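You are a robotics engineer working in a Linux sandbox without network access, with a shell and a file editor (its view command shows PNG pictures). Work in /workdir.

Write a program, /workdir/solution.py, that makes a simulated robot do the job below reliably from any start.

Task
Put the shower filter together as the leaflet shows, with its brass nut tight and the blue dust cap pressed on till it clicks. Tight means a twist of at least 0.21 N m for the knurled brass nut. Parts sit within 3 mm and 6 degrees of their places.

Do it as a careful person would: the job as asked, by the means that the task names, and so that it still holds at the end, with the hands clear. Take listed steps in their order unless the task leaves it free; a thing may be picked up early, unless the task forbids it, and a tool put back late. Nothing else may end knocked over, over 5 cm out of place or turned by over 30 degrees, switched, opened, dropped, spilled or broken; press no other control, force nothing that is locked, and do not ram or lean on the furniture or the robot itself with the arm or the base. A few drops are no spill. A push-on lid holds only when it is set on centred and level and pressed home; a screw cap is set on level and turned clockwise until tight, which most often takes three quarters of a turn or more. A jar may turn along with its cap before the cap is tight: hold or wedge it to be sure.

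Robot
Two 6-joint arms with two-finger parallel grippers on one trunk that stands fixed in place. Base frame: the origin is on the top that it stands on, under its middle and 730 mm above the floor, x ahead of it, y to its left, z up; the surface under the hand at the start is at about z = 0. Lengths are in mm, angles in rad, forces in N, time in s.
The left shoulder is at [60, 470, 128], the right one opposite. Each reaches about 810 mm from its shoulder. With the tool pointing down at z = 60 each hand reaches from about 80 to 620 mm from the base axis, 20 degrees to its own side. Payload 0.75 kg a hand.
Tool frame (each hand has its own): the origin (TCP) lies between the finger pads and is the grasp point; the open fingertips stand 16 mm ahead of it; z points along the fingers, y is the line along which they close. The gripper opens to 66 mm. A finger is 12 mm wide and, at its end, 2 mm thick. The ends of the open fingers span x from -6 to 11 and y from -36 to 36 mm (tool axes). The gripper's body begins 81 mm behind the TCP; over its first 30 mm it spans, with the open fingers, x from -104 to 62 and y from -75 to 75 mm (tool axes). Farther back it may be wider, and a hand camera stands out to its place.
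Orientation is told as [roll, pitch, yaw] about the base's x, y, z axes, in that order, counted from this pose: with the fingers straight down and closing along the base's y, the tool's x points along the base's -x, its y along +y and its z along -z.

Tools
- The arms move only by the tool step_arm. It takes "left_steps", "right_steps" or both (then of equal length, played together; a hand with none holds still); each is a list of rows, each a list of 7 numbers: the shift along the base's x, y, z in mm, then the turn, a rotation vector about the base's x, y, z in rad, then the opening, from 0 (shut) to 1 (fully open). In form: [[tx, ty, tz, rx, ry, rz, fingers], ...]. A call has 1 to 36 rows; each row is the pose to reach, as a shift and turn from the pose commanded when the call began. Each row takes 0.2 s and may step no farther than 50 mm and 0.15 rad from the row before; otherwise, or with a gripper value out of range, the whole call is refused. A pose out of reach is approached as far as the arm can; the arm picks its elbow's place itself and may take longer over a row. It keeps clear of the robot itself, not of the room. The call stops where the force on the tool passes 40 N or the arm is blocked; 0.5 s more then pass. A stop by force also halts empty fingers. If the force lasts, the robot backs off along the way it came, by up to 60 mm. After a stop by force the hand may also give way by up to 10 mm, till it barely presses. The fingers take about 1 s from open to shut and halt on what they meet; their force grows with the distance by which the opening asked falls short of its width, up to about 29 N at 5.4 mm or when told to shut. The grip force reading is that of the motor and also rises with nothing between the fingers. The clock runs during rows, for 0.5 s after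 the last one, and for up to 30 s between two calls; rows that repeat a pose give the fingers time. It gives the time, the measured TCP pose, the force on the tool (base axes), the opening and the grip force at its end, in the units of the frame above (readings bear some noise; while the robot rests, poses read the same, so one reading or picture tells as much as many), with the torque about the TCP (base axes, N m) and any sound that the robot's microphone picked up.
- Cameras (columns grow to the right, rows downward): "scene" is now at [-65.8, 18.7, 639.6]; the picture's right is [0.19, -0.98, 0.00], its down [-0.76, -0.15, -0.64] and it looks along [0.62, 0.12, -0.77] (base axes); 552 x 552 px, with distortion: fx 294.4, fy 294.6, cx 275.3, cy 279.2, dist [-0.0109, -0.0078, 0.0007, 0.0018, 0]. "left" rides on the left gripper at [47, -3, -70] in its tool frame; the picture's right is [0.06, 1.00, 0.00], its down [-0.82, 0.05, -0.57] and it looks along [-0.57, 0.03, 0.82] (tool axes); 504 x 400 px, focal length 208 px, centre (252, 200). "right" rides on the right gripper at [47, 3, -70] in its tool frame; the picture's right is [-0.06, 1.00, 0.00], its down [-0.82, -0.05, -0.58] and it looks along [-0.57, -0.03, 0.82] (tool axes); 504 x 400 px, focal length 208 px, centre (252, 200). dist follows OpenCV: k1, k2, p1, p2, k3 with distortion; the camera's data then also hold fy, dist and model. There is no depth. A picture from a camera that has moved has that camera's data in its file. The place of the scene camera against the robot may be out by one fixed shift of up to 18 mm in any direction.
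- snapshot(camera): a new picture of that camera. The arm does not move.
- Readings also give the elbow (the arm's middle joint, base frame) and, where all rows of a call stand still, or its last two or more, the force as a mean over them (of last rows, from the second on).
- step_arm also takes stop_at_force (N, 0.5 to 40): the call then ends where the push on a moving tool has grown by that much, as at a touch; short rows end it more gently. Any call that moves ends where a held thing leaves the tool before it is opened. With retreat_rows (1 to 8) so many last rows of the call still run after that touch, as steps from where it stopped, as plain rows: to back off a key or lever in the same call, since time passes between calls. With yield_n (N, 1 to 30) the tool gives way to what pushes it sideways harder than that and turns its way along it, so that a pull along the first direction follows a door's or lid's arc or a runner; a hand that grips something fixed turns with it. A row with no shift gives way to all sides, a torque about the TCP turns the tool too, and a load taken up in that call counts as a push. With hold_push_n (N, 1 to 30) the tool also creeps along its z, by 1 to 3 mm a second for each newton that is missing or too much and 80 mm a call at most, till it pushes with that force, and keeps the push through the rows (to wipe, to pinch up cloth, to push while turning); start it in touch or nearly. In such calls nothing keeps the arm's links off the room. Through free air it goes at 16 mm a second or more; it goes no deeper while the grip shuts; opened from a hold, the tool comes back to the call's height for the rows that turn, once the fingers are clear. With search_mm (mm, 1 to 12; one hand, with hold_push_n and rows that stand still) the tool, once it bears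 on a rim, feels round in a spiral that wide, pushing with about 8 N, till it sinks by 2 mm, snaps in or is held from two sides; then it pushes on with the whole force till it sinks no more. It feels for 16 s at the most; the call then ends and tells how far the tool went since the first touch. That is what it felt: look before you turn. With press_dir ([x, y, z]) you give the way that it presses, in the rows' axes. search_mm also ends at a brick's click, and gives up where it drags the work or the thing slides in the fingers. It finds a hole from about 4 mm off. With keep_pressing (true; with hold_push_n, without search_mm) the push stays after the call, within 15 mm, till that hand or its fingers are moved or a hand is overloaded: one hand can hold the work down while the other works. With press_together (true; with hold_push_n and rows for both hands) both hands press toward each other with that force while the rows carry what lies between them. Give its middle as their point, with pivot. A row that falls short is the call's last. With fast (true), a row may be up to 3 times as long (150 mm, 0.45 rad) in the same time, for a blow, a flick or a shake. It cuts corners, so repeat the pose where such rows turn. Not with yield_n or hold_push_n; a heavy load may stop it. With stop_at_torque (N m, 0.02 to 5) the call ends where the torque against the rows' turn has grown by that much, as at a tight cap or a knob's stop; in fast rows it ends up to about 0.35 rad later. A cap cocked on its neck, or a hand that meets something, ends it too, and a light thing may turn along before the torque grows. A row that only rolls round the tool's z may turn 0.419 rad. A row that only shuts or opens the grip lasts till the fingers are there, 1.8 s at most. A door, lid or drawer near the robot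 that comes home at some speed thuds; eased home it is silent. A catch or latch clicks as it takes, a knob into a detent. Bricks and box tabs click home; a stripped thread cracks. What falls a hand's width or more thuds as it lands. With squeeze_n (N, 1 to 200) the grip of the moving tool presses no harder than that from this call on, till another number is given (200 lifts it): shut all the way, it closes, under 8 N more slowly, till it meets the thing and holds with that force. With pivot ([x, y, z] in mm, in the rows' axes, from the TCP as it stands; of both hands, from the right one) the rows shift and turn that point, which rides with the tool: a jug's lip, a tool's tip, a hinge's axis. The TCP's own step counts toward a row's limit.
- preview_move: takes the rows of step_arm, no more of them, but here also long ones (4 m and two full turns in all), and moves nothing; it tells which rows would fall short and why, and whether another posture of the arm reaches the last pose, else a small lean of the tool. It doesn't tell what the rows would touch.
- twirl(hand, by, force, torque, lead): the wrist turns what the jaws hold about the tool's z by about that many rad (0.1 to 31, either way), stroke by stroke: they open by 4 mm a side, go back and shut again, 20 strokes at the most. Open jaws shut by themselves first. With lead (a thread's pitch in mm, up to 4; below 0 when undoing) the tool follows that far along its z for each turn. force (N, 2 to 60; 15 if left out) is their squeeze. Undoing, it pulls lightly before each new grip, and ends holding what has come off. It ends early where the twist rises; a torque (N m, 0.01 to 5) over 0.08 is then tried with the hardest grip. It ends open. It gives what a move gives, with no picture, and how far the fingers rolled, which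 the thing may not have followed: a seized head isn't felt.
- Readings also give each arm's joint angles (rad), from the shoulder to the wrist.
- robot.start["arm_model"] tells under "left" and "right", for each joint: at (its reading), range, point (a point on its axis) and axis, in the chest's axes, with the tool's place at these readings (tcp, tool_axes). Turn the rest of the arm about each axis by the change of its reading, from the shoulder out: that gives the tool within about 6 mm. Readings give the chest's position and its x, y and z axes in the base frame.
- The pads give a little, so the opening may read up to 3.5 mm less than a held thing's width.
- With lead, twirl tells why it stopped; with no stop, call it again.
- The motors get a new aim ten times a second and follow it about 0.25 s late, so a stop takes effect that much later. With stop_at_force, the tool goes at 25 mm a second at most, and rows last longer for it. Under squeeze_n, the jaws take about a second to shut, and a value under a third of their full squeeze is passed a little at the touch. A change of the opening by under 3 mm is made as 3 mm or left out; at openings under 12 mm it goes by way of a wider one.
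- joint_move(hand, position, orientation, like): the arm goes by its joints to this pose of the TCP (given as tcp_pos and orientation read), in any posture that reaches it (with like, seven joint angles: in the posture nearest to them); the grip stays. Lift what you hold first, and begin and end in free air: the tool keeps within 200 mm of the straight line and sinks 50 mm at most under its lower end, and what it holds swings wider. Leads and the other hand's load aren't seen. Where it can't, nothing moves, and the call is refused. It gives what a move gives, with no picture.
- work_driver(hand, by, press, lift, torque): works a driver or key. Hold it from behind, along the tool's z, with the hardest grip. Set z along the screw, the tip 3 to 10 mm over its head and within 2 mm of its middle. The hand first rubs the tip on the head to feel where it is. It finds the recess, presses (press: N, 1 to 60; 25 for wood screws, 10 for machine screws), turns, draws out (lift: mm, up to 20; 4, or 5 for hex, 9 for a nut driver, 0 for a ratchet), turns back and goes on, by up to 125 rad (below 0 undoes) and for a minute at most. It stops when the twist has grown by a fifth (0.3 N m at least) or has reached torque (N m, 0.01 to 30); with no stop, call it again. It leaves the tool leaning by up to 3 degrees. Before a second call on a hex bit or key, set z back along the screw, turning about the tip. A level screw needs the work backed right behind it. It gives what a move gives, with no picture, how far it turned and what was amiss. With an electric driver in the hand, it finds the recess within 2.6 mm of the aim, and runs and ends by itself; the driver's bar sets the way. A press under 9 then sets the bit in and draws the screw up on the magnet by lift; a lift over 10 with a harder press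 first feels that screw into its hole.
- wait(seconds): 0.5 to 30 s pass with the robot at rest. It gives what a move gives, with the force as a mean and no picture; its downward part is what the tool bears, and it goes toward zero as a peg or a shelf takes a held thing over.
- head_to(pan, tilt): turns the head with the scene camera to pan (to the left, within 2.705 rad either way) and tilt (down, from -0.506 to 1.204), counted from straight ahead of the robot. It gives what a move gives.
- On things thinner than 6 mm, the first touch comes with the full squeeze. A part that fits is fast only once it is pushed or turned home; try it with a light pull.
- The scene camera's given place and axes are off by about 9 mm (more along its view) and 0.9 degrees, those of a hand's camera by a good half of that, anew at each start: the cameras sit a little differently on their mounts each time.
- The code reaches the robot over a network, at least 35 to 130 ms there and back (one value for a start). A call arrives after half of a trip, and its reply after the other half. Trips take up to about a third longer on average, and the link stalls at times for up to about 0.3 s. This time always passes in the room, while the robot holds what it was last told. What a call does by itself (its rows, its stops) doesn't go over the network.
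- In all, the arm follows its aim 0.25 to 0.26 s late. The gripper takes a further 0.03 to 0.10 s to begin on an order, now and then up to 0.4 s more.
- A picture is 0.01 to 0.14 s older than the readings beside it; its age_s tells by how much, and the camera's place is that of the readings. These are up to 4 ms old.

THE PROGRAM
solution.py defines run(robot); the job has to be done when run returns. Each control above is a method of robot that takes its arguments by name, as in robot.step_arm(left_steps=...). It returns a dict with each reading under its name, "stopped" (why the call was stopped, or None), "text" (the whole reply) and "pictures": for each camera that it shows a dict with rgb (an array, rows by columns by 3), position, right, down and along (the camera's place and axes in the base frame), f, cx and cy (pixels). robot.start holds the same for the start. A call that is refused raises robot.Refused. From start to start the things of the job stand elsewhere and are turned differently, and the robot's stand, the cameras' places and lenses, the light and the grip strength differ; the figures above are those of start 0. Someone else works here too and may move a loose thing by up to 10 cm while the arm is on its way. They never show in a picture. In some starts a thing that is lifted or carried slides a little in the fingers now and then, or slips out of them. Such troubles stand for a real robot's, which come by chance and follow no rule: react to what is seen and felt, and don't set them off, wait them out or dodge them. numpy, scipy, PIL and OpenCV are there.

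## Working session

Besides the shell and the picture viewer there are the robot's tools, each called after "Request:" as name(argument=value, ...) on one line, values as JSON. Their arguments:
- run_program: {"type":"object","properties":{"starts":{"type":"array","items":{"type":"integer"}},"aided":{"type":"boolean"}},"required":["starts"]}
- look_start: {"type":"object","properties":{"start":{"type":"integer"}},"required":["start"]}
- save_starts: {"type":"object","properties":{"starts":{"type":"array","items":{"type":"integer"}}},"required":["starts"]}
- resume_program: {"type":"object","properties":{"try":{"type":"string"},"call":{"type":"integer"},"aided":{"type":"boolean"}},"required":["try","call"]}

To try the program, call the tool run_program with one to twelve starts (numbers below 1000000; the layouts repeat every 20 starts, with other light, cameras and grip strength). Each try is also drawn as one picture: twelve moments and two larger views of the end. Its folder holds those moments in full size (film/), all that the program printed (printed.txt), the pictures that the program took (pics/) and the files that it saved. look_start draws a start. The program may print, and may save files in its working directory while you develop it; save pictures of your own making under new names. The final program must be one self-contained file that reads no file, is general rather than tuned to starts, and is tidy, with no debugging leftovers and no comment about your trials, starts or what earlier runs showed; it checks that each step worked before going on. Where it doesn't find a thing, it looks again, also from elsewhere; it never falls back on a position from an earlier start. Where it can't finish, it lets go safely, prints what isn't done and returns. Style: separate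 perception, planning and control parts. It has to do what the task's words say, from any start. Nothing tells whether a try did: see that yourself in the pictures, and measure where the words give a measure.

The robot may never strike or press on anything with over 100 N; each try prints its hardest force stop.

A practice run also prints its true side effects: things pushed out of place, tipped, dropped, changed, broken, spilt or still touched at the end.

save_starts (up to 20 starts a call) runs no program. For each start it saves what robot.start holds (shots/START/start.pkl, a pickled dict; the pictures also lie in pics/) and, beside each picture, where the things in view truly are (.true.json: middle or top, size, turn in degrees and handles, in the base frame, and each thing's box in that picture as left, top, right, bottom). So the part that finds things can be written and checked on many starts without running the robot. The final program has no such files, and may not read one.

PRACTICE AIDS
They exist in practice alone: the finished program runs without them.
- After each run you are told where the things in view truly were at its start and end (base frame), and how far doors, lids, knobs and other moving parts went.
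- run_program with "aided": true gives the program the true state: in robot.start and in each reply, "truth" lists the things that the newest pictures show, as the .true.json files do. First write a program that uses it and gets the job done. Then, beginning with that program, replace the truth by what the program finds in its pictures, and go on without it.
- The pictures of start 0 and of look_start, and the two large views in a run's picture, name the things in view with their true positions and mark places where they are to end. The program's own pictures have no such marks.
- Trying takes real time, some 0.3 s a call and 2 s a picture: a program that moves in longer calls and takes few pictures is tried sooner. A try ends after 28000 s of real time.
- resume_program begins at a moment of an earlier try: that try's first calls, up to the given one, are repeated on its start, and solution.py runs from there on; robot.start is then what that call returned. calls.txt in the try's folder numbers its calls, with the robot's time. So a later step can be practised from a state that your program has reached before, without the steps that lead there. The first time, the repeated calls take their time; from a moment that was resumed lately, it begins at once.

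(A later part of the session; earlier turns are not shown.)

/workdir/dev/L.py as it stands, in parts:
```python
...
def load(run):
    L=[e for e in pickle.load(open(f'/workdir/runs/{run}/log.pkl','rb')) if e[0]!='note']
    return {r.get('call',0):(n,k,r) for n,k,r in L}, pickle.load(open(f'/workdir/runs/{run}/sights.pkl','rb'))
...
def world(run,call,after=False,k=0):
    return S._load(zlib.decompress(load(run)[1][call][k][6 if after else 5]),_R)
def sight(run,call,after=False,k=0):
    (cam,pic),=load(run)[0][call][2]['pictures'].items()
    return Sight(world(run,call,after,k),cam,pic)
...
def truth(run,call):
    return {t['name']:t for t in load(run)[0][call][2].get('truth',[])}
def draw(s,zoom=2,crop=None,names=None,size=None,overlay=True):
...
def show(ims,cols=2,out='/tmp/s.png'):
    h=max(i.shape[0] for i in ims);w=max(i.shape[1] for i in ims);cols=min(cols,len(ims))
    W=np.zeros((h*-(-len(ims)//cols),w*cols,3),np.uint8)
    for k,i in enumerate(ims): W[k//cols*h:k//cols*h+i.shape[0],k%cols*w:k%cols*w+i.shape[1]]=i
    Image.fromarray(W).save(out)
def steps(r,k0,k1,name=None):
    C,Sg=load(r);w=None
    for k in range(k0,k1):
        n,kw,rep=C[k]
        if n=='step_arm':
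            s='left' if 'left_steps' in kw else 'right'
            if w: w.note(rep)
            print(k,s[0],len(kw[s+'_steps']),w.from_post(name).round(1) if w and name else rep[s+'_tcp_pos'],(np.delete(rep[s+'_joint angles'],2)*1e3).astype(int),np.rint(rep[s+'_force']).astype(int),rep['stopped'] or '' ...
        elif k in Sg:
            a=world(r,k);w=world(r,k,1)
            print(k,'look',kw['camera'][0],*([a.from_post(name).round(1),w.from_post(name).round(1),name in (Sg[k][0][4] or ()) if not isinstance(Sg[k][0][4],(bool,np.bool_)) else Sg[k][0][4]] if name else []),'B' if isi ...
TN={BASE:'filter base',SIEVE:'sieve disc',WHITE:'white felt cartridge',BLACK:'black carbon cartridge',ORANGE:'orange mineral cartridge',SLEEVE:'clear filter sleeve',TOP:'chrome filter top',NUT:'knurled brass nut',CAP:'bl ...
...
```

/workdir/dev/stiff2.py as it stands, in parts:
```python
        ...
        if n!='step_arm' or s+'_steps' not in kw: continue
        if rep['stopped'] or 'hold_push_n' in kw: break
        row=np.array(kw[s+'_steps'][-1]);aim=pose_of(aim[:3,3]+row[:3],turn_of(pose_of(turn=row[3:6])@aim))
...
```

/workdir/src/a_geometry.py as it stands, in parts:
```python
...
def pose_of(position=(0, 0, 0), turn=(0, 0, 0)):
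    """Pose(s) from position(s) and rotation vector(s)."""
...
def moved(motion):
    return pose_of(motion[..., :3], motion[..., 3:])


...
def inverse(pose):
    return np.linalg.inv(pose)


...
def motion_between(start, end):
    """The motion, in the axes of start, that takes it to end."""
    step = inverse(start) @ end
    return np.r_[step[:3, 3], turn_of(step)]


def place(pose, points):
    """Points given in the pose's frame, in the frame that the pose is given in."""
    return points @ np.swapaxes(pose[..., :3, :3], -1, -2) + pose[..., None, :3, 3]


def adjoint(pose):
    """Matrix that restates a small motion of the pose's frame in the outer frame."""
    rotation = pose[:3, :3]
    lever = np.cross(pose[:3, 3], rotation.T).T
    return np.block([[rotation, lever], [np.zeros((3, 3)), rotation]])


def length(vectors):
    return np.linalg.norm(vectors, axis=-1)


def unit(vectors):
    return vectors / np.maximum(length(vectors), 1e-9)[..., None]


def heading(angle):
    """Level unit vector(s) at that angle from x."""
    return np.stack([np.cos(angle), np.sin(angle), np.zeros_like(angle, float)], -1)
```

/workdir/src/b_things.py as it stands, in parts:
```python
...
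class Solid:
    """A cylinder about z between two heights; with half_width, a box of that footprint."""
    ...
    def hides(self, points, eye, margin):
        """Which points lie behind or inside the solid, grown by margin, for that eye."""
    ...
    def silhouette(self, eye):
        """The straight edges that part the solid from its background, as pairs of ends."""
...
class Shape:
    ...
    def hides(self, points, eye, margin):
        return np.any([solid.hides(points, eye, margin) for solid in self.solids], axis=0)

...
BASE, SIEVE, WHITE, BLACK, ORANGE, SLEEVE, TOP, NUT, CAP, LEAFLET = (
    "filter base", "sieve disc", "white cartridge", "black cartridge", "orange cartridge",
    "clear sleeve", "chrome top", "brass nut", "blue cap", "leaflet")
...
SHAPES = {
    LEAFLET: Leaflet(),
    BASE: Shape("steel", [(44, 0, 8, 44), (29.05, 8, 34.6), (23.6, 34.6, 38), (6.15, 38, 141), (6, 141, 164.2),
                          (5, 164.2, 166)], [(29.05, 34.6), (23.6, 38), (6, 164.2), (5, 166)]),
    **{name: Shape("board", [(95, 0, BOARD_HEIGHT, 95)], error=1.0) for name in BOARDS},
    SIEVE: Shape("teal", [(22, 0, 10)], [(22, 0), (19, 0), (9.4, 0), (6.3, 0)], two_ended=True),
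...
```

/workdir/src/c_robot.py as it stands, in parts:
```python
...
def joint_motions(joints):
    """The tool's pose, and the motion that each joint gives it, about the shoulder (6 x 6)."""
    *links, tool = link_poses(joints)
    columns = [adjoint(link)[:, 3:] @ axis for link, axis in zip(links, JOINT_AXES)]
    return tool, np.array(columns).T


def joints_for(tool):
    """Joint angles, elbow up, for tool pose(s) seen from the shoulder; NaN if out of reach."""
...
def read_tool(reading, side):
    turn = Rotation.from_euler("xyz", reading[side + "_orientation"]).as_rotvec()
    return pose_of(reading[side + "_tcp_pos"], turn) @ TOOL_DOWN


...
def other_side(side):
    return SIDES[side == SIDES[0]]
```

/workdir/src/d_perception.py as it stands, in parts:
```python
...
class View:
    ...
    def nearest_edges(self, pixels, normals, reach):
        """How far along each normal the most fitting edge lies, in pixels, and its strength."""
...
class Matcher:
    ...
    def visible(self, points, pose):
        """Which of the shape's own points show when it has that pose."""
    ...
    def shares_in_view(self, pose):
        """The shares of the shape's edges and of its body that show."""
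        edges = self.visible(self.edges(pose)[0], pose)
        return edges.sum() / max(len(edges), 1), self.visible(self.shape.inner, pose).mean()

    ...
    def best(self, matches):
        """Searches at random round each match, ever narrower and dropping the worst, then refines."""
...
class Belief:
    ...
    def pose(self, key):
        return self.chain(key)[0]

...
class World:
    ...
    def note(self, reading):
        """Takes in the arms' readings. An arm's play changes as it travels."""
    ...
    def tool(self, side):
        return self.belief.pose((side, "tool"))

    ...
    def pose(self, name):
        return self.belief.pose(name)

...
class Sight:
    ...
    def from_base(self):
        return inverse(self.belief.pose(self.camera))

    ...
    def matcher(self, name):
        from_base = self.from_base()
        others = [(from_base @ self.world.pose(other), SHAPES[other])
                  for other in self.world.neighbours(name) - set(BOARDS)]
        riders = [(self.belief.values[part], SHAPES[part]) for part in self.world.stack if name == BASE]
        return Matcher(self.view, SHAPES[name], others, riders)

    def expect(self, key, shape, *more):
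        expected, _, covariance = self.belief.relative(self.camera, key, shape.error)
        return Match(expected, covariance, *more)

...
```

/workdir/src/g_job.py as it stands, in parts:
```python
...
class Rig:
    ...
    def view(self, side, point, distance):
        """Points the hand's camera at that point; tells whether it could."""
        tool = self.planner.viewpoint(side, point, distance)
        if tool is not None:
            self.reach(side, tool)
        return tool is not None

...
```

View /tmp/s.png

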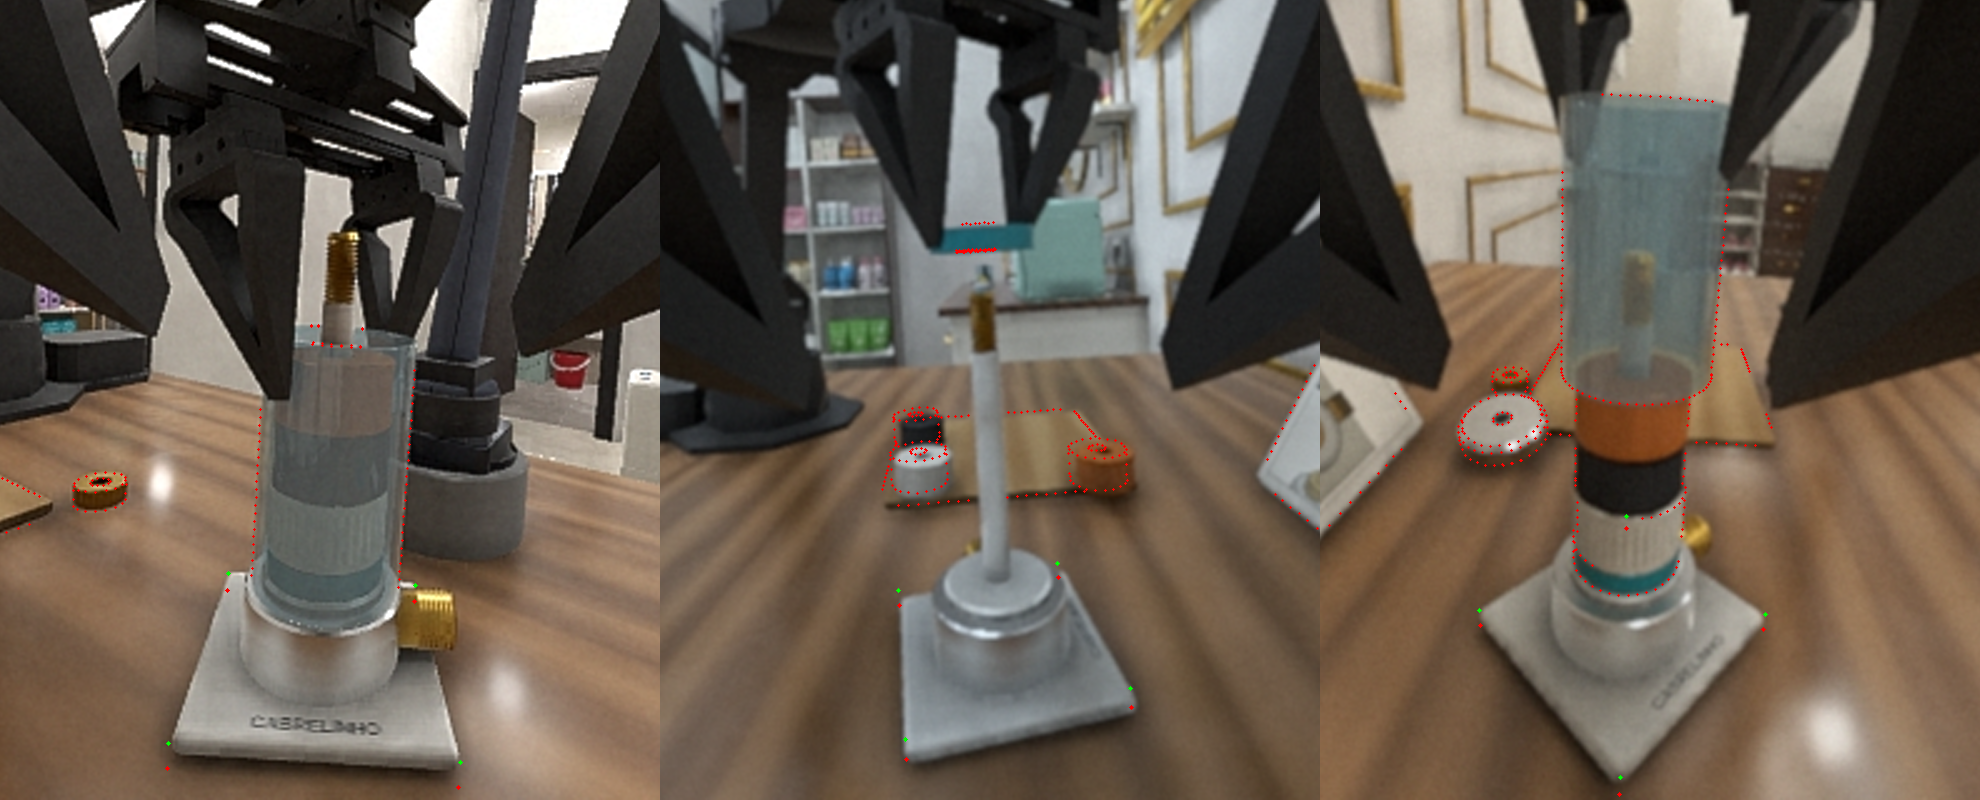

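```bash
cd /workdir/dev; cat > ba1.py <<'E'
from L import *
runs=sys.argv[1:]
names=['near_in','near_z','far_in','far_z','body_r','rim_z','collar_r','collar_z','post_r','k1','f']
def model(s,pose,th):
    eye=inverse(pose)[:3,3]; P=[];D=[];K=[]
    def line(a,b,k,n=16):
        t=(np.arange(n)[:,None]+.5)/n; P.append(a+t*(b-a)); D.append(np.tile(unit(b-a),(n,1))); K.extend([k]*n)
    for out in (X,-X,Y,-Y):
        near=out@(eye-44*out)>0
        m=out*(44-th[0 if near else 2])+(th[1] if near else 8-th[3])*Z; h=38*np.cross(Z,out)
        line(m-h,m+h,0 if near else 1)
    for k,(r,lo,hi) in enumerate([(29.05+th[4],10,33),(6.15+th[8],40,140),(6,142,164)]):
        for a,b in Solid(r,lo,hi).silhouette(eye) if length(eye[:2])>40 else [(0*Z,Z)]*2: line(a,b,2+k,[5,16,6][k])
    for k,(r,z) in enumerate([(29.05+th[4],34.6+th[5]),(23.6+th[6],38+th[7]),(6,164.2),(5,166)]):
        n=[30,30,10,10][k]; o=heading(np.arange(n)*2*np.pi/n); P.append(r*o+z*Z); D.append(np.cross(Z,o)); K.extend([5+k]*n)
    return np.concatenate(P),np.concatenate(D),np.array(K)
def proj(s,pose,P,th):
    q=place(pose,P); u=q[:,:2]/q[:,2:]; return u*(1+th[9]*(u**2).sum(1,keepdims=True))*s.view.focal*(1+th[10])+s.view.centre
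pics=[]
for run in runs:
    C,Sg=load(run); ks=[k for k in Sg if Sg[k][0][0]!='scene' and Sg[k][0][1]=='review' and BASE in Sg[k][0][4]]
    lastpos={}
    for k in ks:
        w=world(run,k,1); cam=Sg[k][0][0]; p=w.belief.pose(cam)[:3,3]
        if SLEEVE in w.stack or length(p-lastpos.get(cam,0*Z))<15: continue
        lastpos[cam]=p
        s=sight(run,k,1); pose=s.from_base()@s.world.pose(BASE)
        if length(pose[:3,3])>330: continue
        P,D,K=model(s,pose,np.zeros(11))
        vis=s.matcher(BASE).visible(P,pose)&~SHAPES[BASE].hides(P,inverse(pose)[:3,3],-0.3)
        if vis.sum()<50: continue
        s.view.edge=s.view.tones=s.view.wood=None; s.world=s.belief=None
        pics.append([s,pose,pose,vis,run,k])
print(len(pics))
def solve(pics,free):
    th=np.zeros(11); th[1]=1.5; poses=[p[1] for p in pics]
    eps=np.array([.05]*9+[1e-3,1e-3]); pri=np.diag(1/np.array([1.5,1.5,1.5,.01,.01,.01])**2)
    for it,reach in enumerate((4,4,3,3,2,2,2,2)):
        H=np.diag(np.where(free,1/np.array([2.]*9+[.05,.05])**2,1e12)); g=np.zeros(11); back=[]; R=[]
        for (s,_,p0,vis,*_),pose in zip(pics,poses):
            P,D,K=model(s,pose,th); px=proj(s,pose,P,th); n=unit((proj(s,pose,P+.01*D,th)-px)[:,::-1]*[1,-1])
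            off,st=s.view.nearest_edges(px[vis],n[vis],reach)
            w=np.clip(st/8,0,1)**2/(1+(off/(.25*reach))**2)**2/.35**2*.3
            Jp=np.array([((proj(s,pose@moved(e),P,th)-px)*n).sum(1)/e.sum() for e in np.diag([.01]*3+[1e-4]*3)]).T[vis]
            Jt=np.array([((proj(s,pose,model(s,pose,th+e)[0],th+e)-px)*n).sum(1)/e.sum() for e in np.diag(eps)]).T[vis]
            A=np.linalg.inv((Jp.T*w)@Jp+pri); B=(Jp.T*w)@Jt; b=Jp.T@(w*off)-pri@motion_between(p0,pose)
            H+=(Jt.T*w)@Jt-B.T@A@B; g+=Jt.T@(w*off)-B.T@A@b; back.append((A,B,b)); R.append(np.c_[K[vis],off,st])
        d=np.linalg.solve(H,g); th+=d
        poses=[pose@moved(A@(b-B@d)) for pose,(A,B,b) in zip(poses,back)]
    R=np.concatenate(R)
    print({n:float(round(t,3)) for n,t in zip(names,th)}); print('  inl',[f'{k}:{np.mean(abs(R[R[:,0]==k,1])<.5):.2f}' for k in range(9)])
solve(pics,np.arange(11)<9); solve(pics,np.ones(11,bool))
for run in runs: print(run); solve([p for p in pics if p[4]==run],np.isin(np.arange(11),[0,1,2,3,9,10]))
E
OMP_NUM_THREADS=1 python3 ba1.py 022_start0 022_start1 022_start2 022_start3
```

```text
91
{'near_in': -0.312, 'near_z': 3.104, 'far_in': -0.234, 'far_z': 1.022, 'body_r': 0.218, 'rim_z': -0.602, 'collar_r': 0.299, 'collar_z': -0.91, 'post_r': 0.058, 'k1': 0.0, 'f': -0.0}
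  inl ['0:0.87', '1:0.94', '2:0.33', '3:0.85', '4:0.34', '5:0.57', '6:0.86', '7:0.49', '8:0.41']
{'near_in': -0.277, 'near_z': 3.155, 'far_in': -0.226, 'far_z': 1.002, 'body_r': 0.212, 'rim_z': -0.605, 'collar_r': 0.301, 'collar_z': -0.911, 'post_r': 0.062, 'k1': 0.002, 'f': -0.001}
  inl ['0:0.87', '1:0.94', '2:0.34', '3:0.85', '4:0.35', '5:0.57', '6:0.86', '7:0.49', '8:0.42']
022_start0
{'near_in': -0.254, 'near_z': 4.864, 'far_in': 0.155, 'far_z': 0.059, 'body_r': 0.0, 'rim_z': 0.0, 'collar_r': 0.0, 'collar_z': -0.0, 'post_r': -0.0, 'k1': -0.001, 'f': 0.001}
  inl ['0:0.80', '1:0.99', '2:0.52', '3:0.84', '4:0.32', '5:0.60', '6:0.87', '7:0.54', '8:0.70']
022_start1
{'near_in': 0.117, 'near_z': 3.856, 'far_in': -0.007, 'far_z': 0.073, 'body_r': 0.0, 'rim_z': 0.0, 'collar_r': 0.0, 'collar_z': -0.0, 'post_r': 0.0, 'k1': 0.002, 'f': 0.004}
  inl ['0:0.87', '1:0.90', '2:0.19', '3:0.83', '4:0.29', '5:0.54', '6:0.76', '7:0.53', '8:0.45']
022_start2
{'near_in': -0.102, 'near_z': 4.328, 'far_in': 0.279, 'far_z': -0.391, 'body_r': -0.0, 'rim_z': 0.0, 'collar_r': 0.0, 'collar_z': -0.0, 'post_r': 0.0, 'k1': 0.004, 'f': 0.004}
  inl ['0:0.88', '1:0.95', '2:0.39', '3:0.86', '4:0.15', '5:0.55', '6:0.89', '7:0.49', '8:0.30']
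022_start3
{'near_in': 0.253, 'near_z': 2.723, 'far_in': 0.184, 'far_z': -0.323, 'body_r': -0.0, 'rim_z': 0.0, 'collar_r': 0.0, 'collar_z': -0.0, 'post_r': -0.0, 'k1': 0.007, 'f': 0.001}
  inl ['0:0.76', '1:0.97', '2:0.31', '3:0.81', '4:0.49', '5:0.58', '6:0.82', '7:0.50', '8:0.44']
```

```bash
cd /workdir/dev; sed -e "s/'k1','f'\]/'side_r','brass_r']/; s/(29.05+th\[4\],10,33)/(29.05+th[9],10,31)/; s/(6,142,164)/(6+th[10],142,164)/; s/return u\*(1+th\[9\].*/return u*s.view.focal+s.view.centre/; s/th\[1\]=1.5/th[1]=3.5; th[9]=1/; s/\[.05\]\*9+\[1e-3,1e-3\]/[.05]*11/; s/\[2.\]\*9+\[.05,.05\]/[2.]*11/; /^solve(pics/d; /^for run in runs: print/d" ba1.py > ba2.py; cat >> ba2.py <<'E'
solve(pics,np.ones(11,bool)); solve(pics,~np.isin(np.arange(11),[0,2,3]))
for run in runs: print(run); solve([p for p in pics if p[4]==run],~np.isin(np.arange(11),[0,2,3]))
E
OMP_NUM_THREADS=1 python3 ba2.py 022_start0 022_start1 022_start2 022_start3
cat > q.py <<'E'
from L import *
ims=[]
for run,k in (('022_start3',217),('022_start0',39),('022_start0',50)):
    s=sight(run,k,0); ims.append(draw(s,6,(s.world.pose(BASE)[:3,3]+20*Z,55),overlay=False))
show(ims,3)
E
OMP_NUM_THREADS=1 python3 q.py
```

```text
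91
{'near_in': -0.197, 'near_z': 3.36, 'far_in': -0.183, 'far_z': 0.838, 'body_r': 0.165, 'rim_z': -0.389, 'collar_r': 0.26, 'collar_z': -0.678, 'post_r': 0.051, 'side_r': 1.264, 'brass_r': -0.639}
  inl ['0:0.85', '1:0.95', '2:0.65', '3:0.84', '4:0.66', '5:0.55', '6:0.84', '7:0.50', '8:0.39']
{'near_in': -0.0, 'near_z': 3.879, 'far_in': 0.0, 'far_z': 0.0, 'body_r': 0.074, 'rim_z': 0.142, 'collar_r': 0.18, 'collar_z': -0.146, 'post_r': 0.034, 'side_r': 1.157, 'brass_r': -0.65}
  inl ['0:0.85', '1:0.95', '2:0.65', '3:0.84', '4:0.67', '5:0.55', '6:0.84', '7:0.49', '8:0.38']
022_start0
{'near_in': -0.0, 'near_z': 4.707, 'far_in': 0.0, 'far_z': 0.0, 'body_r': 0.097, 'rim_z': 0.284, 'collar_r': 0.13, 'collar_z': 0.138, 'post_r': -0.063, 'side_r': 0.43, 'brass_r': -0.636}
  inl ['0:0.77', '1:1.00', '2:0.28', '3:0.85', '4:0.77', '5:0.60', '6:0.88', '7:0.51', '8:0.63']
022_start1
{'near_in': -0.0, 'near_z': 3.76, 'far_in': -0.0, 'far_z': 0.0, 'body_r': 0.17, 'rim_z': 0.384, 'collar_r': 0.192, 'collar_z': -0.296, 'post_r': 0.066, 'side_r': 1.221, 'brass_r': -0.76}
  inl ['0:0.87', '1:0.90', '2:0.78', '3:0.84', '4:0.60', '5:0.53', '6:0.80', '7:0.49', '8:0.40']
022_start2
{'near_in': -0.0, 'near_z': 3.967, 'far_in': -0.0, 'far_z': -0.0, 'body_r': 0.088, 'rim_z': 0.472, 'collar_r': 0.195, 'collar_z': -0.035, 'post_r': 0.078, 'side_r': 1.066, 'brass_r': -0.879}
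  inl ['0:0.89', '1:0.95', '2:0.54', '3:0.86', '4:0.80', '5:0.56', '6:0.89', '7:0.43', '8:0.30']
022_start3
{'near_in': -0.0, 'near_z': 3.68, 'far_in': 0.0, 'far_z': 0.0, 'body_r': 0.042, 'rim_z': -0.201, 'collar_r': 0.174, 'collar_z': -0.183, 'post_r': -0.036, 'side_r': 0.999, 'brass_r': -0.413}
  inl ['0:0.86', '1:0.97', '2:0.57', '3:0.81', '4:0.83', '5:0.55', '6:0.84', '7:0.49', '8:0.32']
```

View /tmp/s.png

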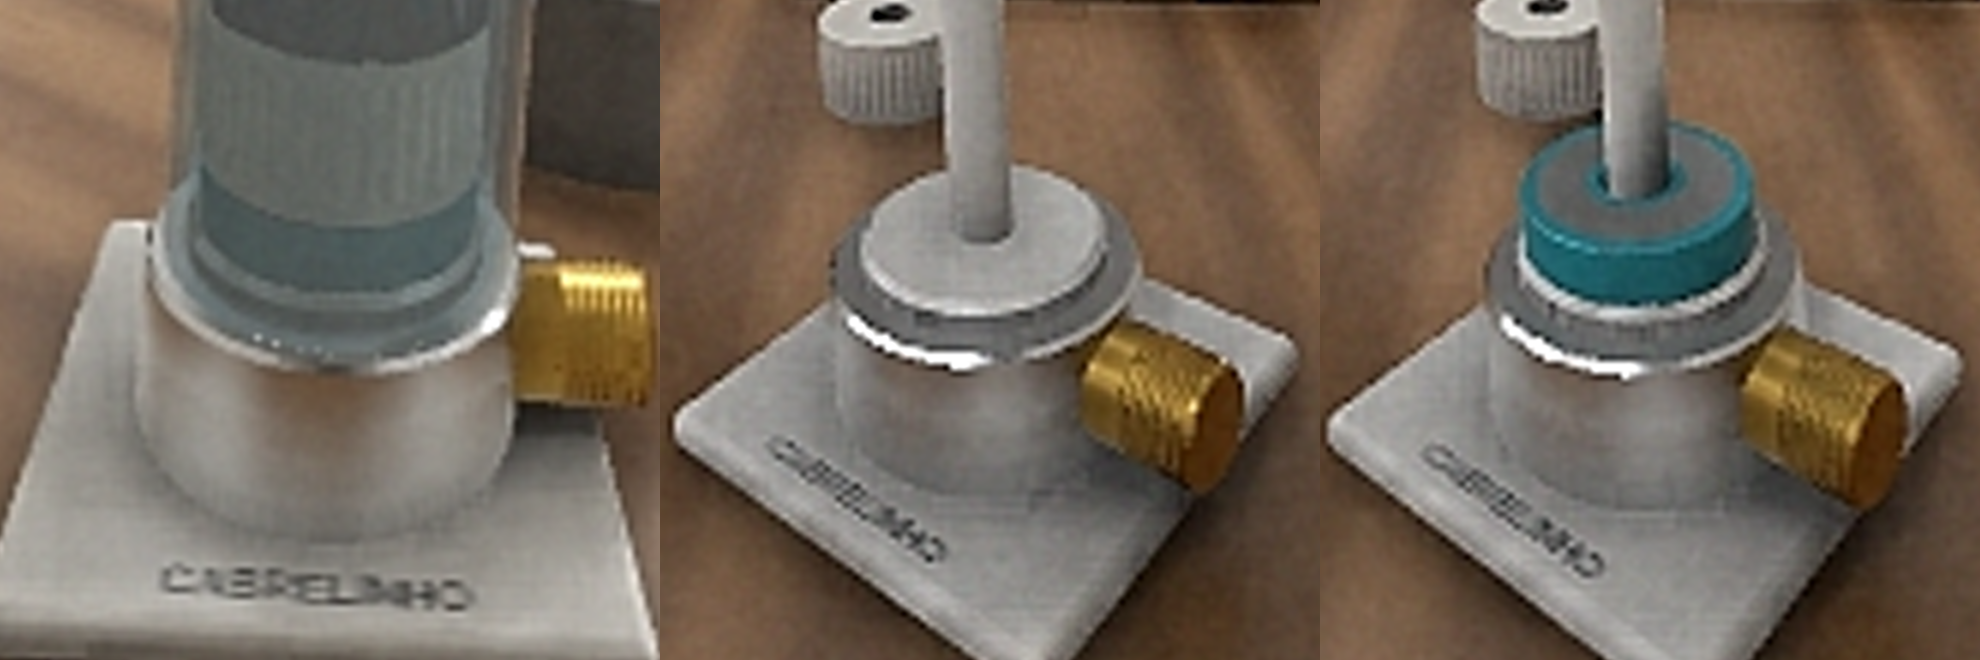

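```bash
cd /workdir/dev; grep grip_nut ../runs/022_start3/trace.txt | grep -v '>' | tail -16 | cut -c1-140; grep grip_nut ../runs/022_start2/trace.txt | grep -v '>' | tail -3 | cut -c1-160; cat > q.py <<'E'
from L import *
def nut(run,k0,k1,side):
    C,Sg=load(run); w=None
    for k in range(k0,k1):
        n,kw,r=C[k]
        if k in Sg:
            w=world(run,k,1); t=truth(run,k); print(k,'look',[(t[TN[x]]['centre'],t[TN[x]]['yaw'],t[TN[x]]['tilt']) for x in (BASE,NUT) if TN[x] in t],w.pose(BASE)[:3,3])
        elif w:
            w.note(r); o=other_side(side)
            print(k,(inverse(w.tool(side))@w.pose(NUT))[:3,3].round(1),round(r[side+'_joint angles'][6],2),r[side+'_finger_gap'],r[side+'_grasp_force'],r[side+'_torque'][2],np.rint(r[side+'_force']).astype(int),'|',r[o+'_tcp_pos'],np.rint(r[o+'_force']).astype(int))
nut('022_start3',558,590,'left')
E
OMP_NUM_THREADS=1 python3 q.py
```

```text
[458]    grip_nut 5.8 28.1 20.7 0.06
[466]    grip_nut 5.3 29.2 20.9 0.08
[475]    grip_nut 4.6 29.2 20.7 0.06
[487]    grip_nut 4.1 28.9 19.0 0.07
[495]    grip_nut 3.7 28.1 19.9 0.07
[507]    grip_nut 3.1 29.2 21.1 0.03
[517]    grip_nut 2.5 28.9 19.4 0.08
[525]    grip_nut 1.9 28.1 19.4 0.04 0.05 0.06 0.05 -0.02 0.06 0.04 0.08 0.09
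[545]    grip_nut 1.2 28.9 21.0 0.06 -0.01 0.05 0.07 0.04 0.07 0.04 0.10 0.11
[561]    grip_nut 0.8 29.2 21.9 0.04 0.05 0.01 0.05 0.08 0.05 0.08 0.03 0.02
[577]    grip_nut 0.3 29.2 20.6 0.03 0.06 0.08 0.05 0.05 0.10 0.02 0.06 0.05
[611]    grip_nut 0.0 28.9 21.8 0.08 -0.02 0.18 0.19 0.11 0.18 0.12 0.00
[643]    grip_nut 0.0 28.5 19.9 0.11 0.13 0.02 0.03
[683]    grip_nut 0.0 28.1 21.2 0.22 0.13 -0.13 -0.03 0.07
[710]    grip_nut 0.0 28.1 19.9 0.29 0.10 -0.03 0.03
[737]    grip_nut 0.0 28.1 19.4 0.33 0.13 0.30 0.06 0.08
[432]    grip_nut 0.6 29.1 19.5 0.03 0.02 -0.01 0.03 0.02 0.03 0.00 0.06 0.01 0.05 0.04 0.03 0.04 0.02 0.09 0.08 0.07 0.12 0.10
[461]    grip_nut 0.1 28.9 21.3 0.04 0.04 0.02 0.04 0.04 0.01 0.00 -0.05 0.03 0.03 0.05 0.04 0.01 0.00 0.05 0.06 0.05 0.12 0.07
[488]    grip_nut 0.0 28.9 19.3 0.06 0.05 0.01 0.04 0.05 0.05 0.13 0.38
573 look [([151.0, 9.0, 83.0], 118.0, 0), ([152.0, 7.0, 149.0], 161.0, 0)] [151.62   6.59   0.18]
574 [-0.2  0.2 23.5] 1.43 41.7 0.1 -0.01 [-3 11 -4] | [174.9, -14.3, 31.1] [ 0 -1 18]
575 [ 0.6 -0.2 20.9] 1.43 41.7 0.1 -0.06 [-2 10 -6] | [174.9, -14.3, 31.1] [ 0  0 18]
576 [ 0.5 -0.2 21.4] 1.43 41.7 0.2 -0.01 [-2  9 -5] | [174.9, -14.3, 31.1] [ 0  0 19]
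577 [ 0.7 -0.1 21.5] 1.43 29.2 20.6 0.0 [0 0 0] | [174.9, -14.3, 31.1] [-1 -1 18]
578 [ 0.6 -0.3 21.4] 1.17 29.2 21.2 0.03 [-1  2  0] | [174.9, -14.3, 31.1] [ 0 -1 18]
579 [ 0.6 -0.4 21.4] 0.94 29.2 21.1 0.06 [0 2 1] | [174.9, -14.3, 31.1] [-1 -1 17]
580 [ 0.5 -0.6 21.4] 0.7 29.2 21.1 0.08 [-2  9 -2] | [174.9, -14.3, 31.1] [ 0 -1 18]
581 [ 0.4 -0.7 21.4] 0.47 29.2 21.4 0.05 [-2  8 -2] | [174.9, -14.3, 31.1] [ 0  0 18]
582 [ 0.1 -0.9 21.5] 0.23 29.2 20.4 0.05 [-4 16 -8] | [174.9, -14.3, 31.1] [-1 -1 18]
583 [-0.2 -0.4 21.7] -0.0 29.2 21.2 0.1 [-2 10 -6] | [174.9, -14.3, 31.1] [ 0  0 17]
584 [-0.4 -0.3 21.8] -0.23 29.2 21.2 0.02 [-3 13 -8] | [174.9, -14.3, 31.1] [-1 -1 19]
585 [-0.5 -0.1 21.8] -0.47 29.2 21.2 0.06 [-2 14 -8] | [174.9, -14.3, 31.1] [ 0  0 18]
586 [-0.7 -0.2 21.9] -0.7 29.2 21.9 0.05 [-3 12 -6] | [174.9, -14.3, 31.1] [-1  0 18]
587 [-0.5 -0.5 21.9] -0.7 42.1 0.1 0.0 [ 2 -6  3] | [174.9, -14.3, 31.1] [-1  0 18]
588 [ 0.8  1.5 23.6] 1.4 42.1 0.0 -0.02 [ 0 -1  0] | [174.9, -14.3, 31.1] [-1  0 19]
589 look [([151.0, 9.0, 83.0], 118.0, 0), ([152.0, 7.0, 148.0], 40.0, 0)] [151.62   6.81   0.18]
```

```bash
cd /workdir/dev; sed -i '$d' q.py; cat >> q.py <<'E'
nut('022_start3',604,622,'left'); nut('022_start3',728,744,'left'); nut('022_start2',484,497,'left')
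s=sight('022_start3',589,1); s2=sight('022_start3',573,1); show([draw(s2,2),draw(s,2)])
s=sight('022_start3',589); print(s.matcher(NUT).shares_in_view(s.from_base()@s.world.pose(NUT)))
m=s.matcher(NUT).best([s.expect(NUT,SHAPES[NUT]) for _ in range(2)]); print(m.support,m.colour,m.surprise)
E
OMP_NUM_THREADS=1 python3 q.py
```

```text
604 look [([151.0, 10.0, 83.0], 118.0, 0), ([152.0, 7.0, 148.0], 40.0, 0)] [152.55   5.66   0.04]
605 [ 1.6  0.2 19.5] 2.31 42.1 0.1 -0.02 [ 1 -2  0] | [177.5, -16.3, 31.1] [-3 -5 18]
606 [ 1.3 -0.1 19.5] 2.31 42.1 0.1 0.01 [ 0 -4  1] | [177.5, -16.3, 31.1] [-4 -4 17]
607 [ 1.2 -0.  19.6] 2.31 42.1 0.1 -0.01 [ 1 -2  1] | [177.5, -16.3, 31.1] [-3 -5 17]
608 [ 1.1 -0.5 19.6] 2.32 42.1 0.0 0.03 [ 0 -2  1] | [177.5, -16.3, 31.1] [-3 -4 17]
609 [-0.1  1.4 19.5] 2.32 42.1 0.0 0.01 [ 1 -4 -1] | [177.5, -16.3, 31.1] [-2 -5 17]
610 [ 0.6 -0.2 19.5] 2.31 42.1 0.0 0.01 [-1  3 -1] | [177.5, -16.3, 31.1] [-2 -4 18]
611 [ 0.5  0.3 19.6] 2.31 28.9 21.8 0.02 [0 2 1] | [177.6, -16.2, 31.1] [-2 -4 17]
612 [ 0.5 -0.1 19.5] 2.05 28.9 21.0 0.08 [0 0 0] | [177.6, -16.2, 31.1] [-3 -4 18]
613 [-0.  -0.4 19.5] 1.8 28.9 20.4 -0.02 [0 0 2] | [177.6, -16.2, 31.1] [-3 -4 18]
614 [-1.6 -0.7 18.9] 1.56 28.1 17.4 0.18 [ 2 -9  8] | [177.6, -16.2, 31.1] [-2 -3 17]
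615 [-3.4  0.1 18.5] 1.31 28.1 19.0 0.19 [  2 -10   9] | [177.7, -16.1, 31.1] [-2 -3 18]
616 [-5.5  0.8 19.3] 1.06 26.1 18.3 0.11 [ 0 -4  5] | [177.6, -16.0, 31.5] [-3 -5 17]
617 [-2.2 -1.1 19.4] 0.81 25.0 18.1 0.18 [ 3 -2  2] | [179.3, -15.9, 31.1] [-1 -2 15]
618 [-1.2 -4.1 19.3] 0.55 21.4 20.4 0.12 [ 4 -9  8] | [180.8, -15.4, 31.1] [ 0 -5 20]
619 [-2.8 -5.9 20.8] 0.29 15.2 18.9 0.0 [ 3 -6 10] | [180.7, -15.1, 31.6] [ 1 -2 17]
620 [ -5.4 -10.5  21.9] 0.04 0.0 26.2 0.02 [ 1 -3  5] | [180.7, -15.6, 32.3] [ 0 -2 15]
621 [ -5.4 -15.4  21.8] 0.04 13.7 0.0 -0.03 [ 4 -3  4] | [180.7, -15.6, 32.2] [ 0 -5 18]
729 look [([166.0, 6.0, 83.0], 102.0, 0), ([166.0, 3.0, 148.0], -19.0, 0)] [165.65   0.63  -0.13]
730 [ 1.   0.1 19.7] 2.3 42.1 0.1 -0.05 [ 1 -4  1] | [183.2, -23.9, 29.4] [-4 -4 18]
731 look [([166.0, 6.0, 83.0], 102.0, 0), ([166.0, 3.0, 148.0], -19.0, 0)] [165.67   0.63  -0.1 ]
732 [-0.   0.9 18.2] 2.3 42.1 0.0 -0.04 [  3 -11   3] | [183.1, -23.8, 29.4] [-4 -5 18]
733 [ 0.9 -0.6 18.2] 2.31 42.1 0.1 -0.04 [ 2 -3  0] | [183.1, -23.8, 29.4] [-4 -4 18]
734 [-0.2  0.7 18.8] 2.31 42.1 0.0 0.01 [  3 -11   5] | [183.1, -23.7, 29.4] [-4 -4 18]
735 [-0.1  0.3 18.8] 2.31 42.1 0.1 0.02 [ 2 -7  2] | [183.1, -23.7, 29.4] [-4 -4 18]
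736 [ 0.1  0.2 18.9] 2.31 42.1 0.0 -0.01 [ 1 -5  1] | [183.0, -23.6, 29.4] [-4 -3 18]
737 [ 0.2 -0.  18.9] 2.31 28.1 19.4 -0.06 [0 3 1] | [183.4, -23.6, 29.6] [-3 -3 17]
738 [-0.3 -0.2 19. ] 2.08 28.9 19.4 0.33 [ 1 -4  0] | [183.4, -23.6, 29.6] [-4 -3 19]
739 [-4.5 -0.8 19. ] 1.83 28.1 19.3 0.13 [  1 -10   4] | [183.4, -23.5, 29.6] [-2 -3 18]
740 [-7.6 -0.1 18.7] 1.59 26.9 20.2 0.3 [-1 -1  0] | [183.7, -23.5, 29.6] [-4 -5 20]
741 [-10.    0.8  19.2] 1.33 23.8 18.4 0.06 [-2  6  1] | [183.8, -23.2, 29.8] [-4 -4 18]
742 [-12.    2.7  19.5] 1.09 19.1 18.7 0.08 [-1  0  2] | [183.4, -23.0, 30.0] [-4 -3 19]
743 [-14.2   5.8  21.6] 0.85 0.0 25.3 0.0 [ 1 -4  4] | [183.3, -22.7, 30.5] [-4 -3 17]
(np.float64(0.2896551724137931), np.float64(0.375))
0.873735812976052 0.89225537 0.49033464308697383
```

View /tmp/s.png

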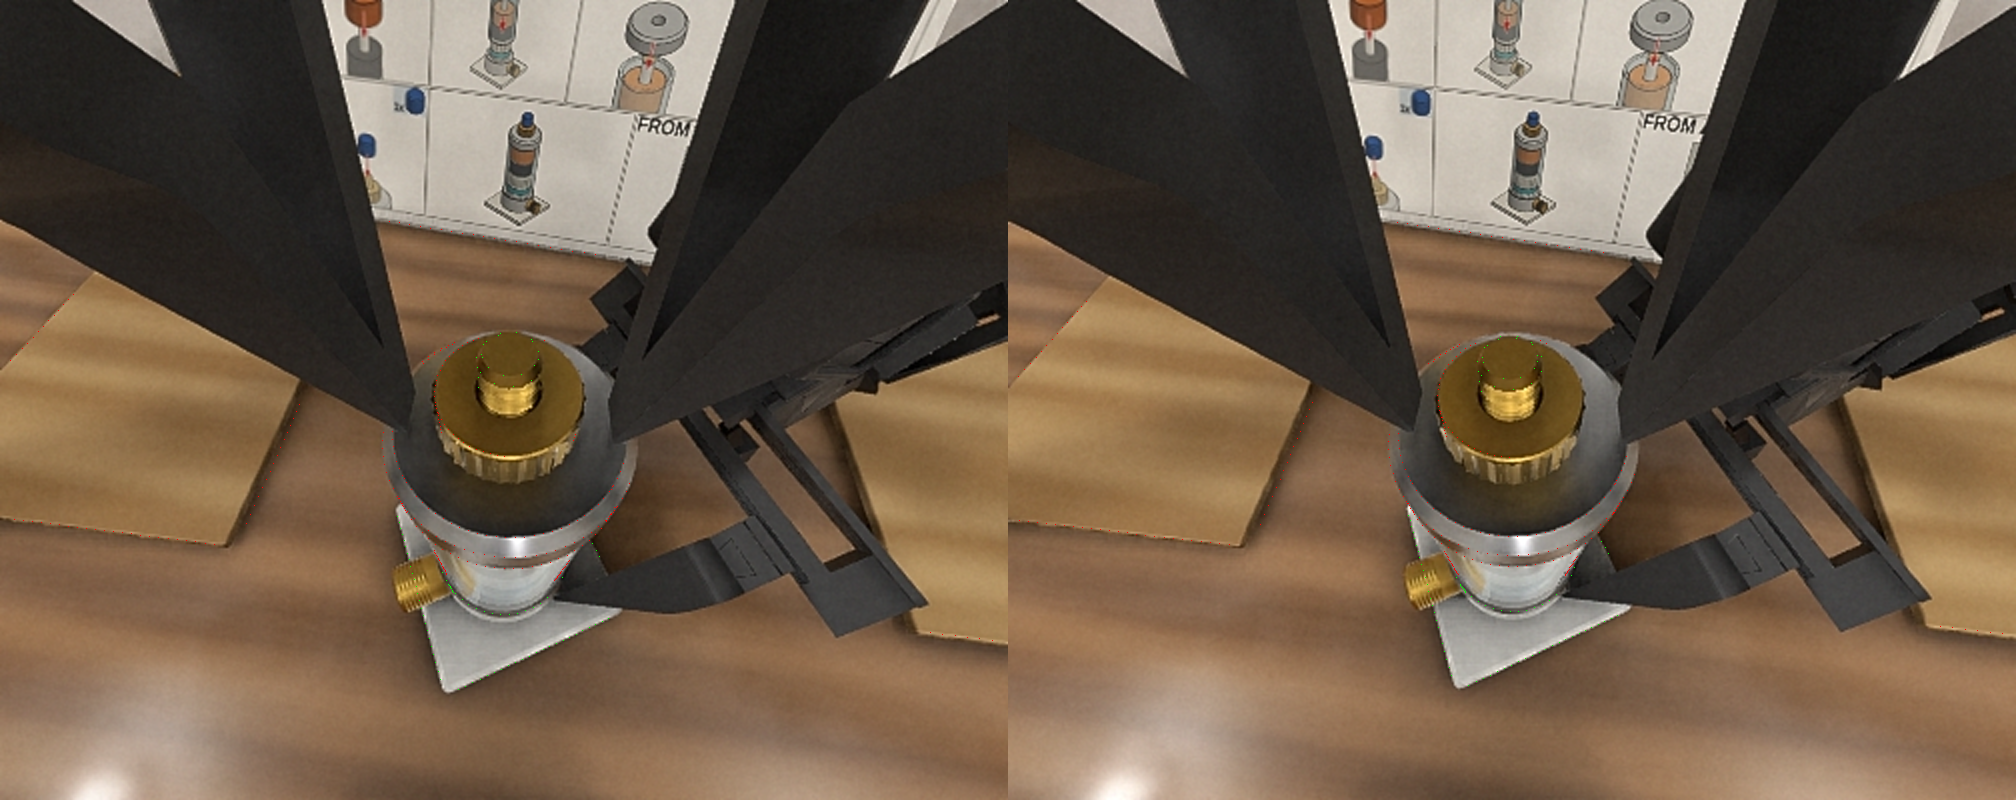

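```bash
cd /workdir/dev; cat > q.py <<'E'
from L import *
from scipy.optimize import least_squares
import glob,os
D=[]
for run in ('022_start0','022_start2','022_start3','015_start9'):
    L=[e for e in pickle.load(open(f'/workdir/runs/{run}/log.pkl','rb')) if e[0]!='note']
    n=0
    for i,(nm,kw,r) in enumerate(L):
        if nm=='step_arm' and kw.get('hold_push_n') and n<3:
            n+=1
            s='left' if 'left_steps' in kw else 'right'
            p=[x[2] for x in L[:i] if s+'_force' in x[2]][-1]
            sh=pose_of([60,470 if s=='left' else -470,128]); q=joints_for(inverse(sh)@read_tool(r,s)); tool,M=joint_motions(q); J=adjoint(pose_of(-tool[:3,3]))@M; J[:3]/=1000
            dq=q-joints_for(inverse(sh)@read_tool(p,s))
            W=np.r_[r[s+'_force'],r[s+'_torque']]
            print(run,i,s,W,'tau',J.T@W,'dq',dq*1e3,'moved',np.subtract(r[s+'_tcp_pos'],p[s+'_tcp_pos']))
            for K in ([43,265,227,10.4,37,10.4],):
                C=(J/np.array(K))@J.T; f=np.linalg.solve(C[:3,:3],Z); print('    pred',f/f[2]*W[2],'dir',unit(C[:3,2]),'mm/N',C[2,2]*1e3)
            if n==1: print('   ',r['text'][:260])
E
OMP_NUM_THREADS=1 python3 q.py
```

```text
022_start0 302 right [-1.2  -3.8  17.5  -0.34 -0.45 -0.26] tau [ -0.27 -10.08  -5.14  -1.51   1.34  -0.3 ] dq [   0.03   17.2     1.5  -133.65  -20.79  111.65] moved [2.1 7.8 0. ]
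    pred [ -7.66 -20.36  17.5 ] dir [0.16 0.35 0.92] mm/N 2.748491232355313
    time: 597.2
left_tcp_pos: [288.4, 486.0, 249.3]
left_orientation: [0.002, -0.002, 0.0]
left_force: [1.9, -0.8, 1.1]
left_mean force: [1.5, -0.34, 0.74]
left_torque: [0.03, 0.12, 0.02]
left_finger_gap: 46.1
left_grasp_force: 0.0
left_joint angles: [-0.068, -0.4
022_start0 485 left [ 3.1  -3.7  18.7   0.3   0.4   0.03] tau [ 0.25 -6.79 -6.24  0.23 -0.51  0.  ] dq [ -0.53 -15.5   25.26   1.13 -35.61  -3.24] moved [ 0.2 -0.4 -1.3]
    pred [-2.3   2.35 18.7 ] dir [ 0.32 -0.04  0.95] mm/N 1.0296575290823893
022_start0 486 left [ 1.4  -2.3  21.9   0.33  0.43  0.01] tau [-0.03 -8.16 -6.72  0.13 -0.1   0.02] dq [ -0.11  -6.7    9.41   0.41 -11.66  -1.01] moved [-0.1  0.2 -0.1]
    pred [-2.8   2.92 21.9 ] dir [ 0.33 -0.05  0.94] mm/N 1.033881600211386
022_start2 369 right [ -4.2  -11.    17.5   -0.45  -0.05  -0.19] tau [-0.34 -8.52 -2.12 -1.26  2.8  -0.25] dq [  0.63  11.03  -3.07 -43.06  -9.6   33.97] moved [ 2.6  4.3 -0.1]
    pred [ -7.78 -15.03  17.5 ] dir [0.31 0.31 0.9 ] mm/N 3.432809162674741
    time: 690.0
left_tcp_pos: [289.2, 485.2, 249.0]
left_orientation: [0.0, -0.005, 0.007]
left_force: [0.3, -0.3, 0.1]
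left_mean force: [-0.51, -0.27, -0.16]
left_torque: [-0.02, -0.01, 0.0]
left_finger_gap: 46.3
left_grasp_force: 0.1
left_joint angles: [-0.068, 
022_start3 372 right [-4.1  -5.9  17.   -0.24  0.35 -0.05] tau [ 1.15 -6.49 -1.76  0.86  2.6   0.37] dq [  3.5   15.09  -1.63  63.92   3.66 -54.92] moved [ 0.2  5.8 -0.3]
    pred [ -1.75 -14.2   17.  ] dir [0.1  0.52 0.85] mm/N 2.087751884988262
    time: 710.2
left_tcp_pos: [287.8, 484.7, 251.6]
left_orientation: [-0.005, -0.01, 0.004]
left_force: [0.3, -0.4, 1.5]
left_mean force: [0.34, 0.48, 0.77]
left_torque: [-0.04, 0.07, -0.05]
left_finger_gap: 58.9
left_grasp_force: 0.0
left_joint angles: [-0.07, -
022_start3 599 right [-4.1  -6.3  17.4  -0.26  0.35 -0.05] tau [ 1.07 -6.68 -1.81  0.81  2.58  0.38] dq [  3.27  15.61   0.77  74.63   7.16 -62.34] moved [ 0.   5.7 -0.2]
    pred [ -2.1  -14.94  17.4 ] dir [0.11 0.51 0.85] mm/N 2.066080429010043
022_start3 632 right [-4.7  -4.3  19.   -0.24  0.37 -0.05] tau [ 1.53 -7.59 -3.06  0.7   2.78  0.36] dq [  4.92  26.89  -1.49 113.11  33.66 -99.27] moved [-0.8  7.4 -0.9]
    pred [ -3.4  -19.04  19.  ] dir [0.11 0.49 0.86] mm/N 1.9030608783311938
015_start9 11 left [  7.8  -10.    17.     0.71   0.35  -0.25] tau [ 1.38 -9.14 -5.86 -2.76 -0.52 -0.47] dq [ -0.09   2.96  -1.04 -22.08 -22.27   4.28] moved [ 0.7 -6.   0.2]
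    pred [-1.83 10.21 17.  ] dir [-0.25 -0.44  0.86] mm/N 3.2569416394996717
    time: 417.7
left_tcp_pos: [276.7, -17.0, 33.2]
left_orientation: [0.021, -0.909, -2.829]
left_force: [7.8, -10.0, 17.0]
left_mean force: [2.24, -2.37, 13.87]
left_still pressing with: 15
left_torque: [0.71, 0.35, -0.25]
left_finger_gap: 58.9
left_grasp_force: 
```

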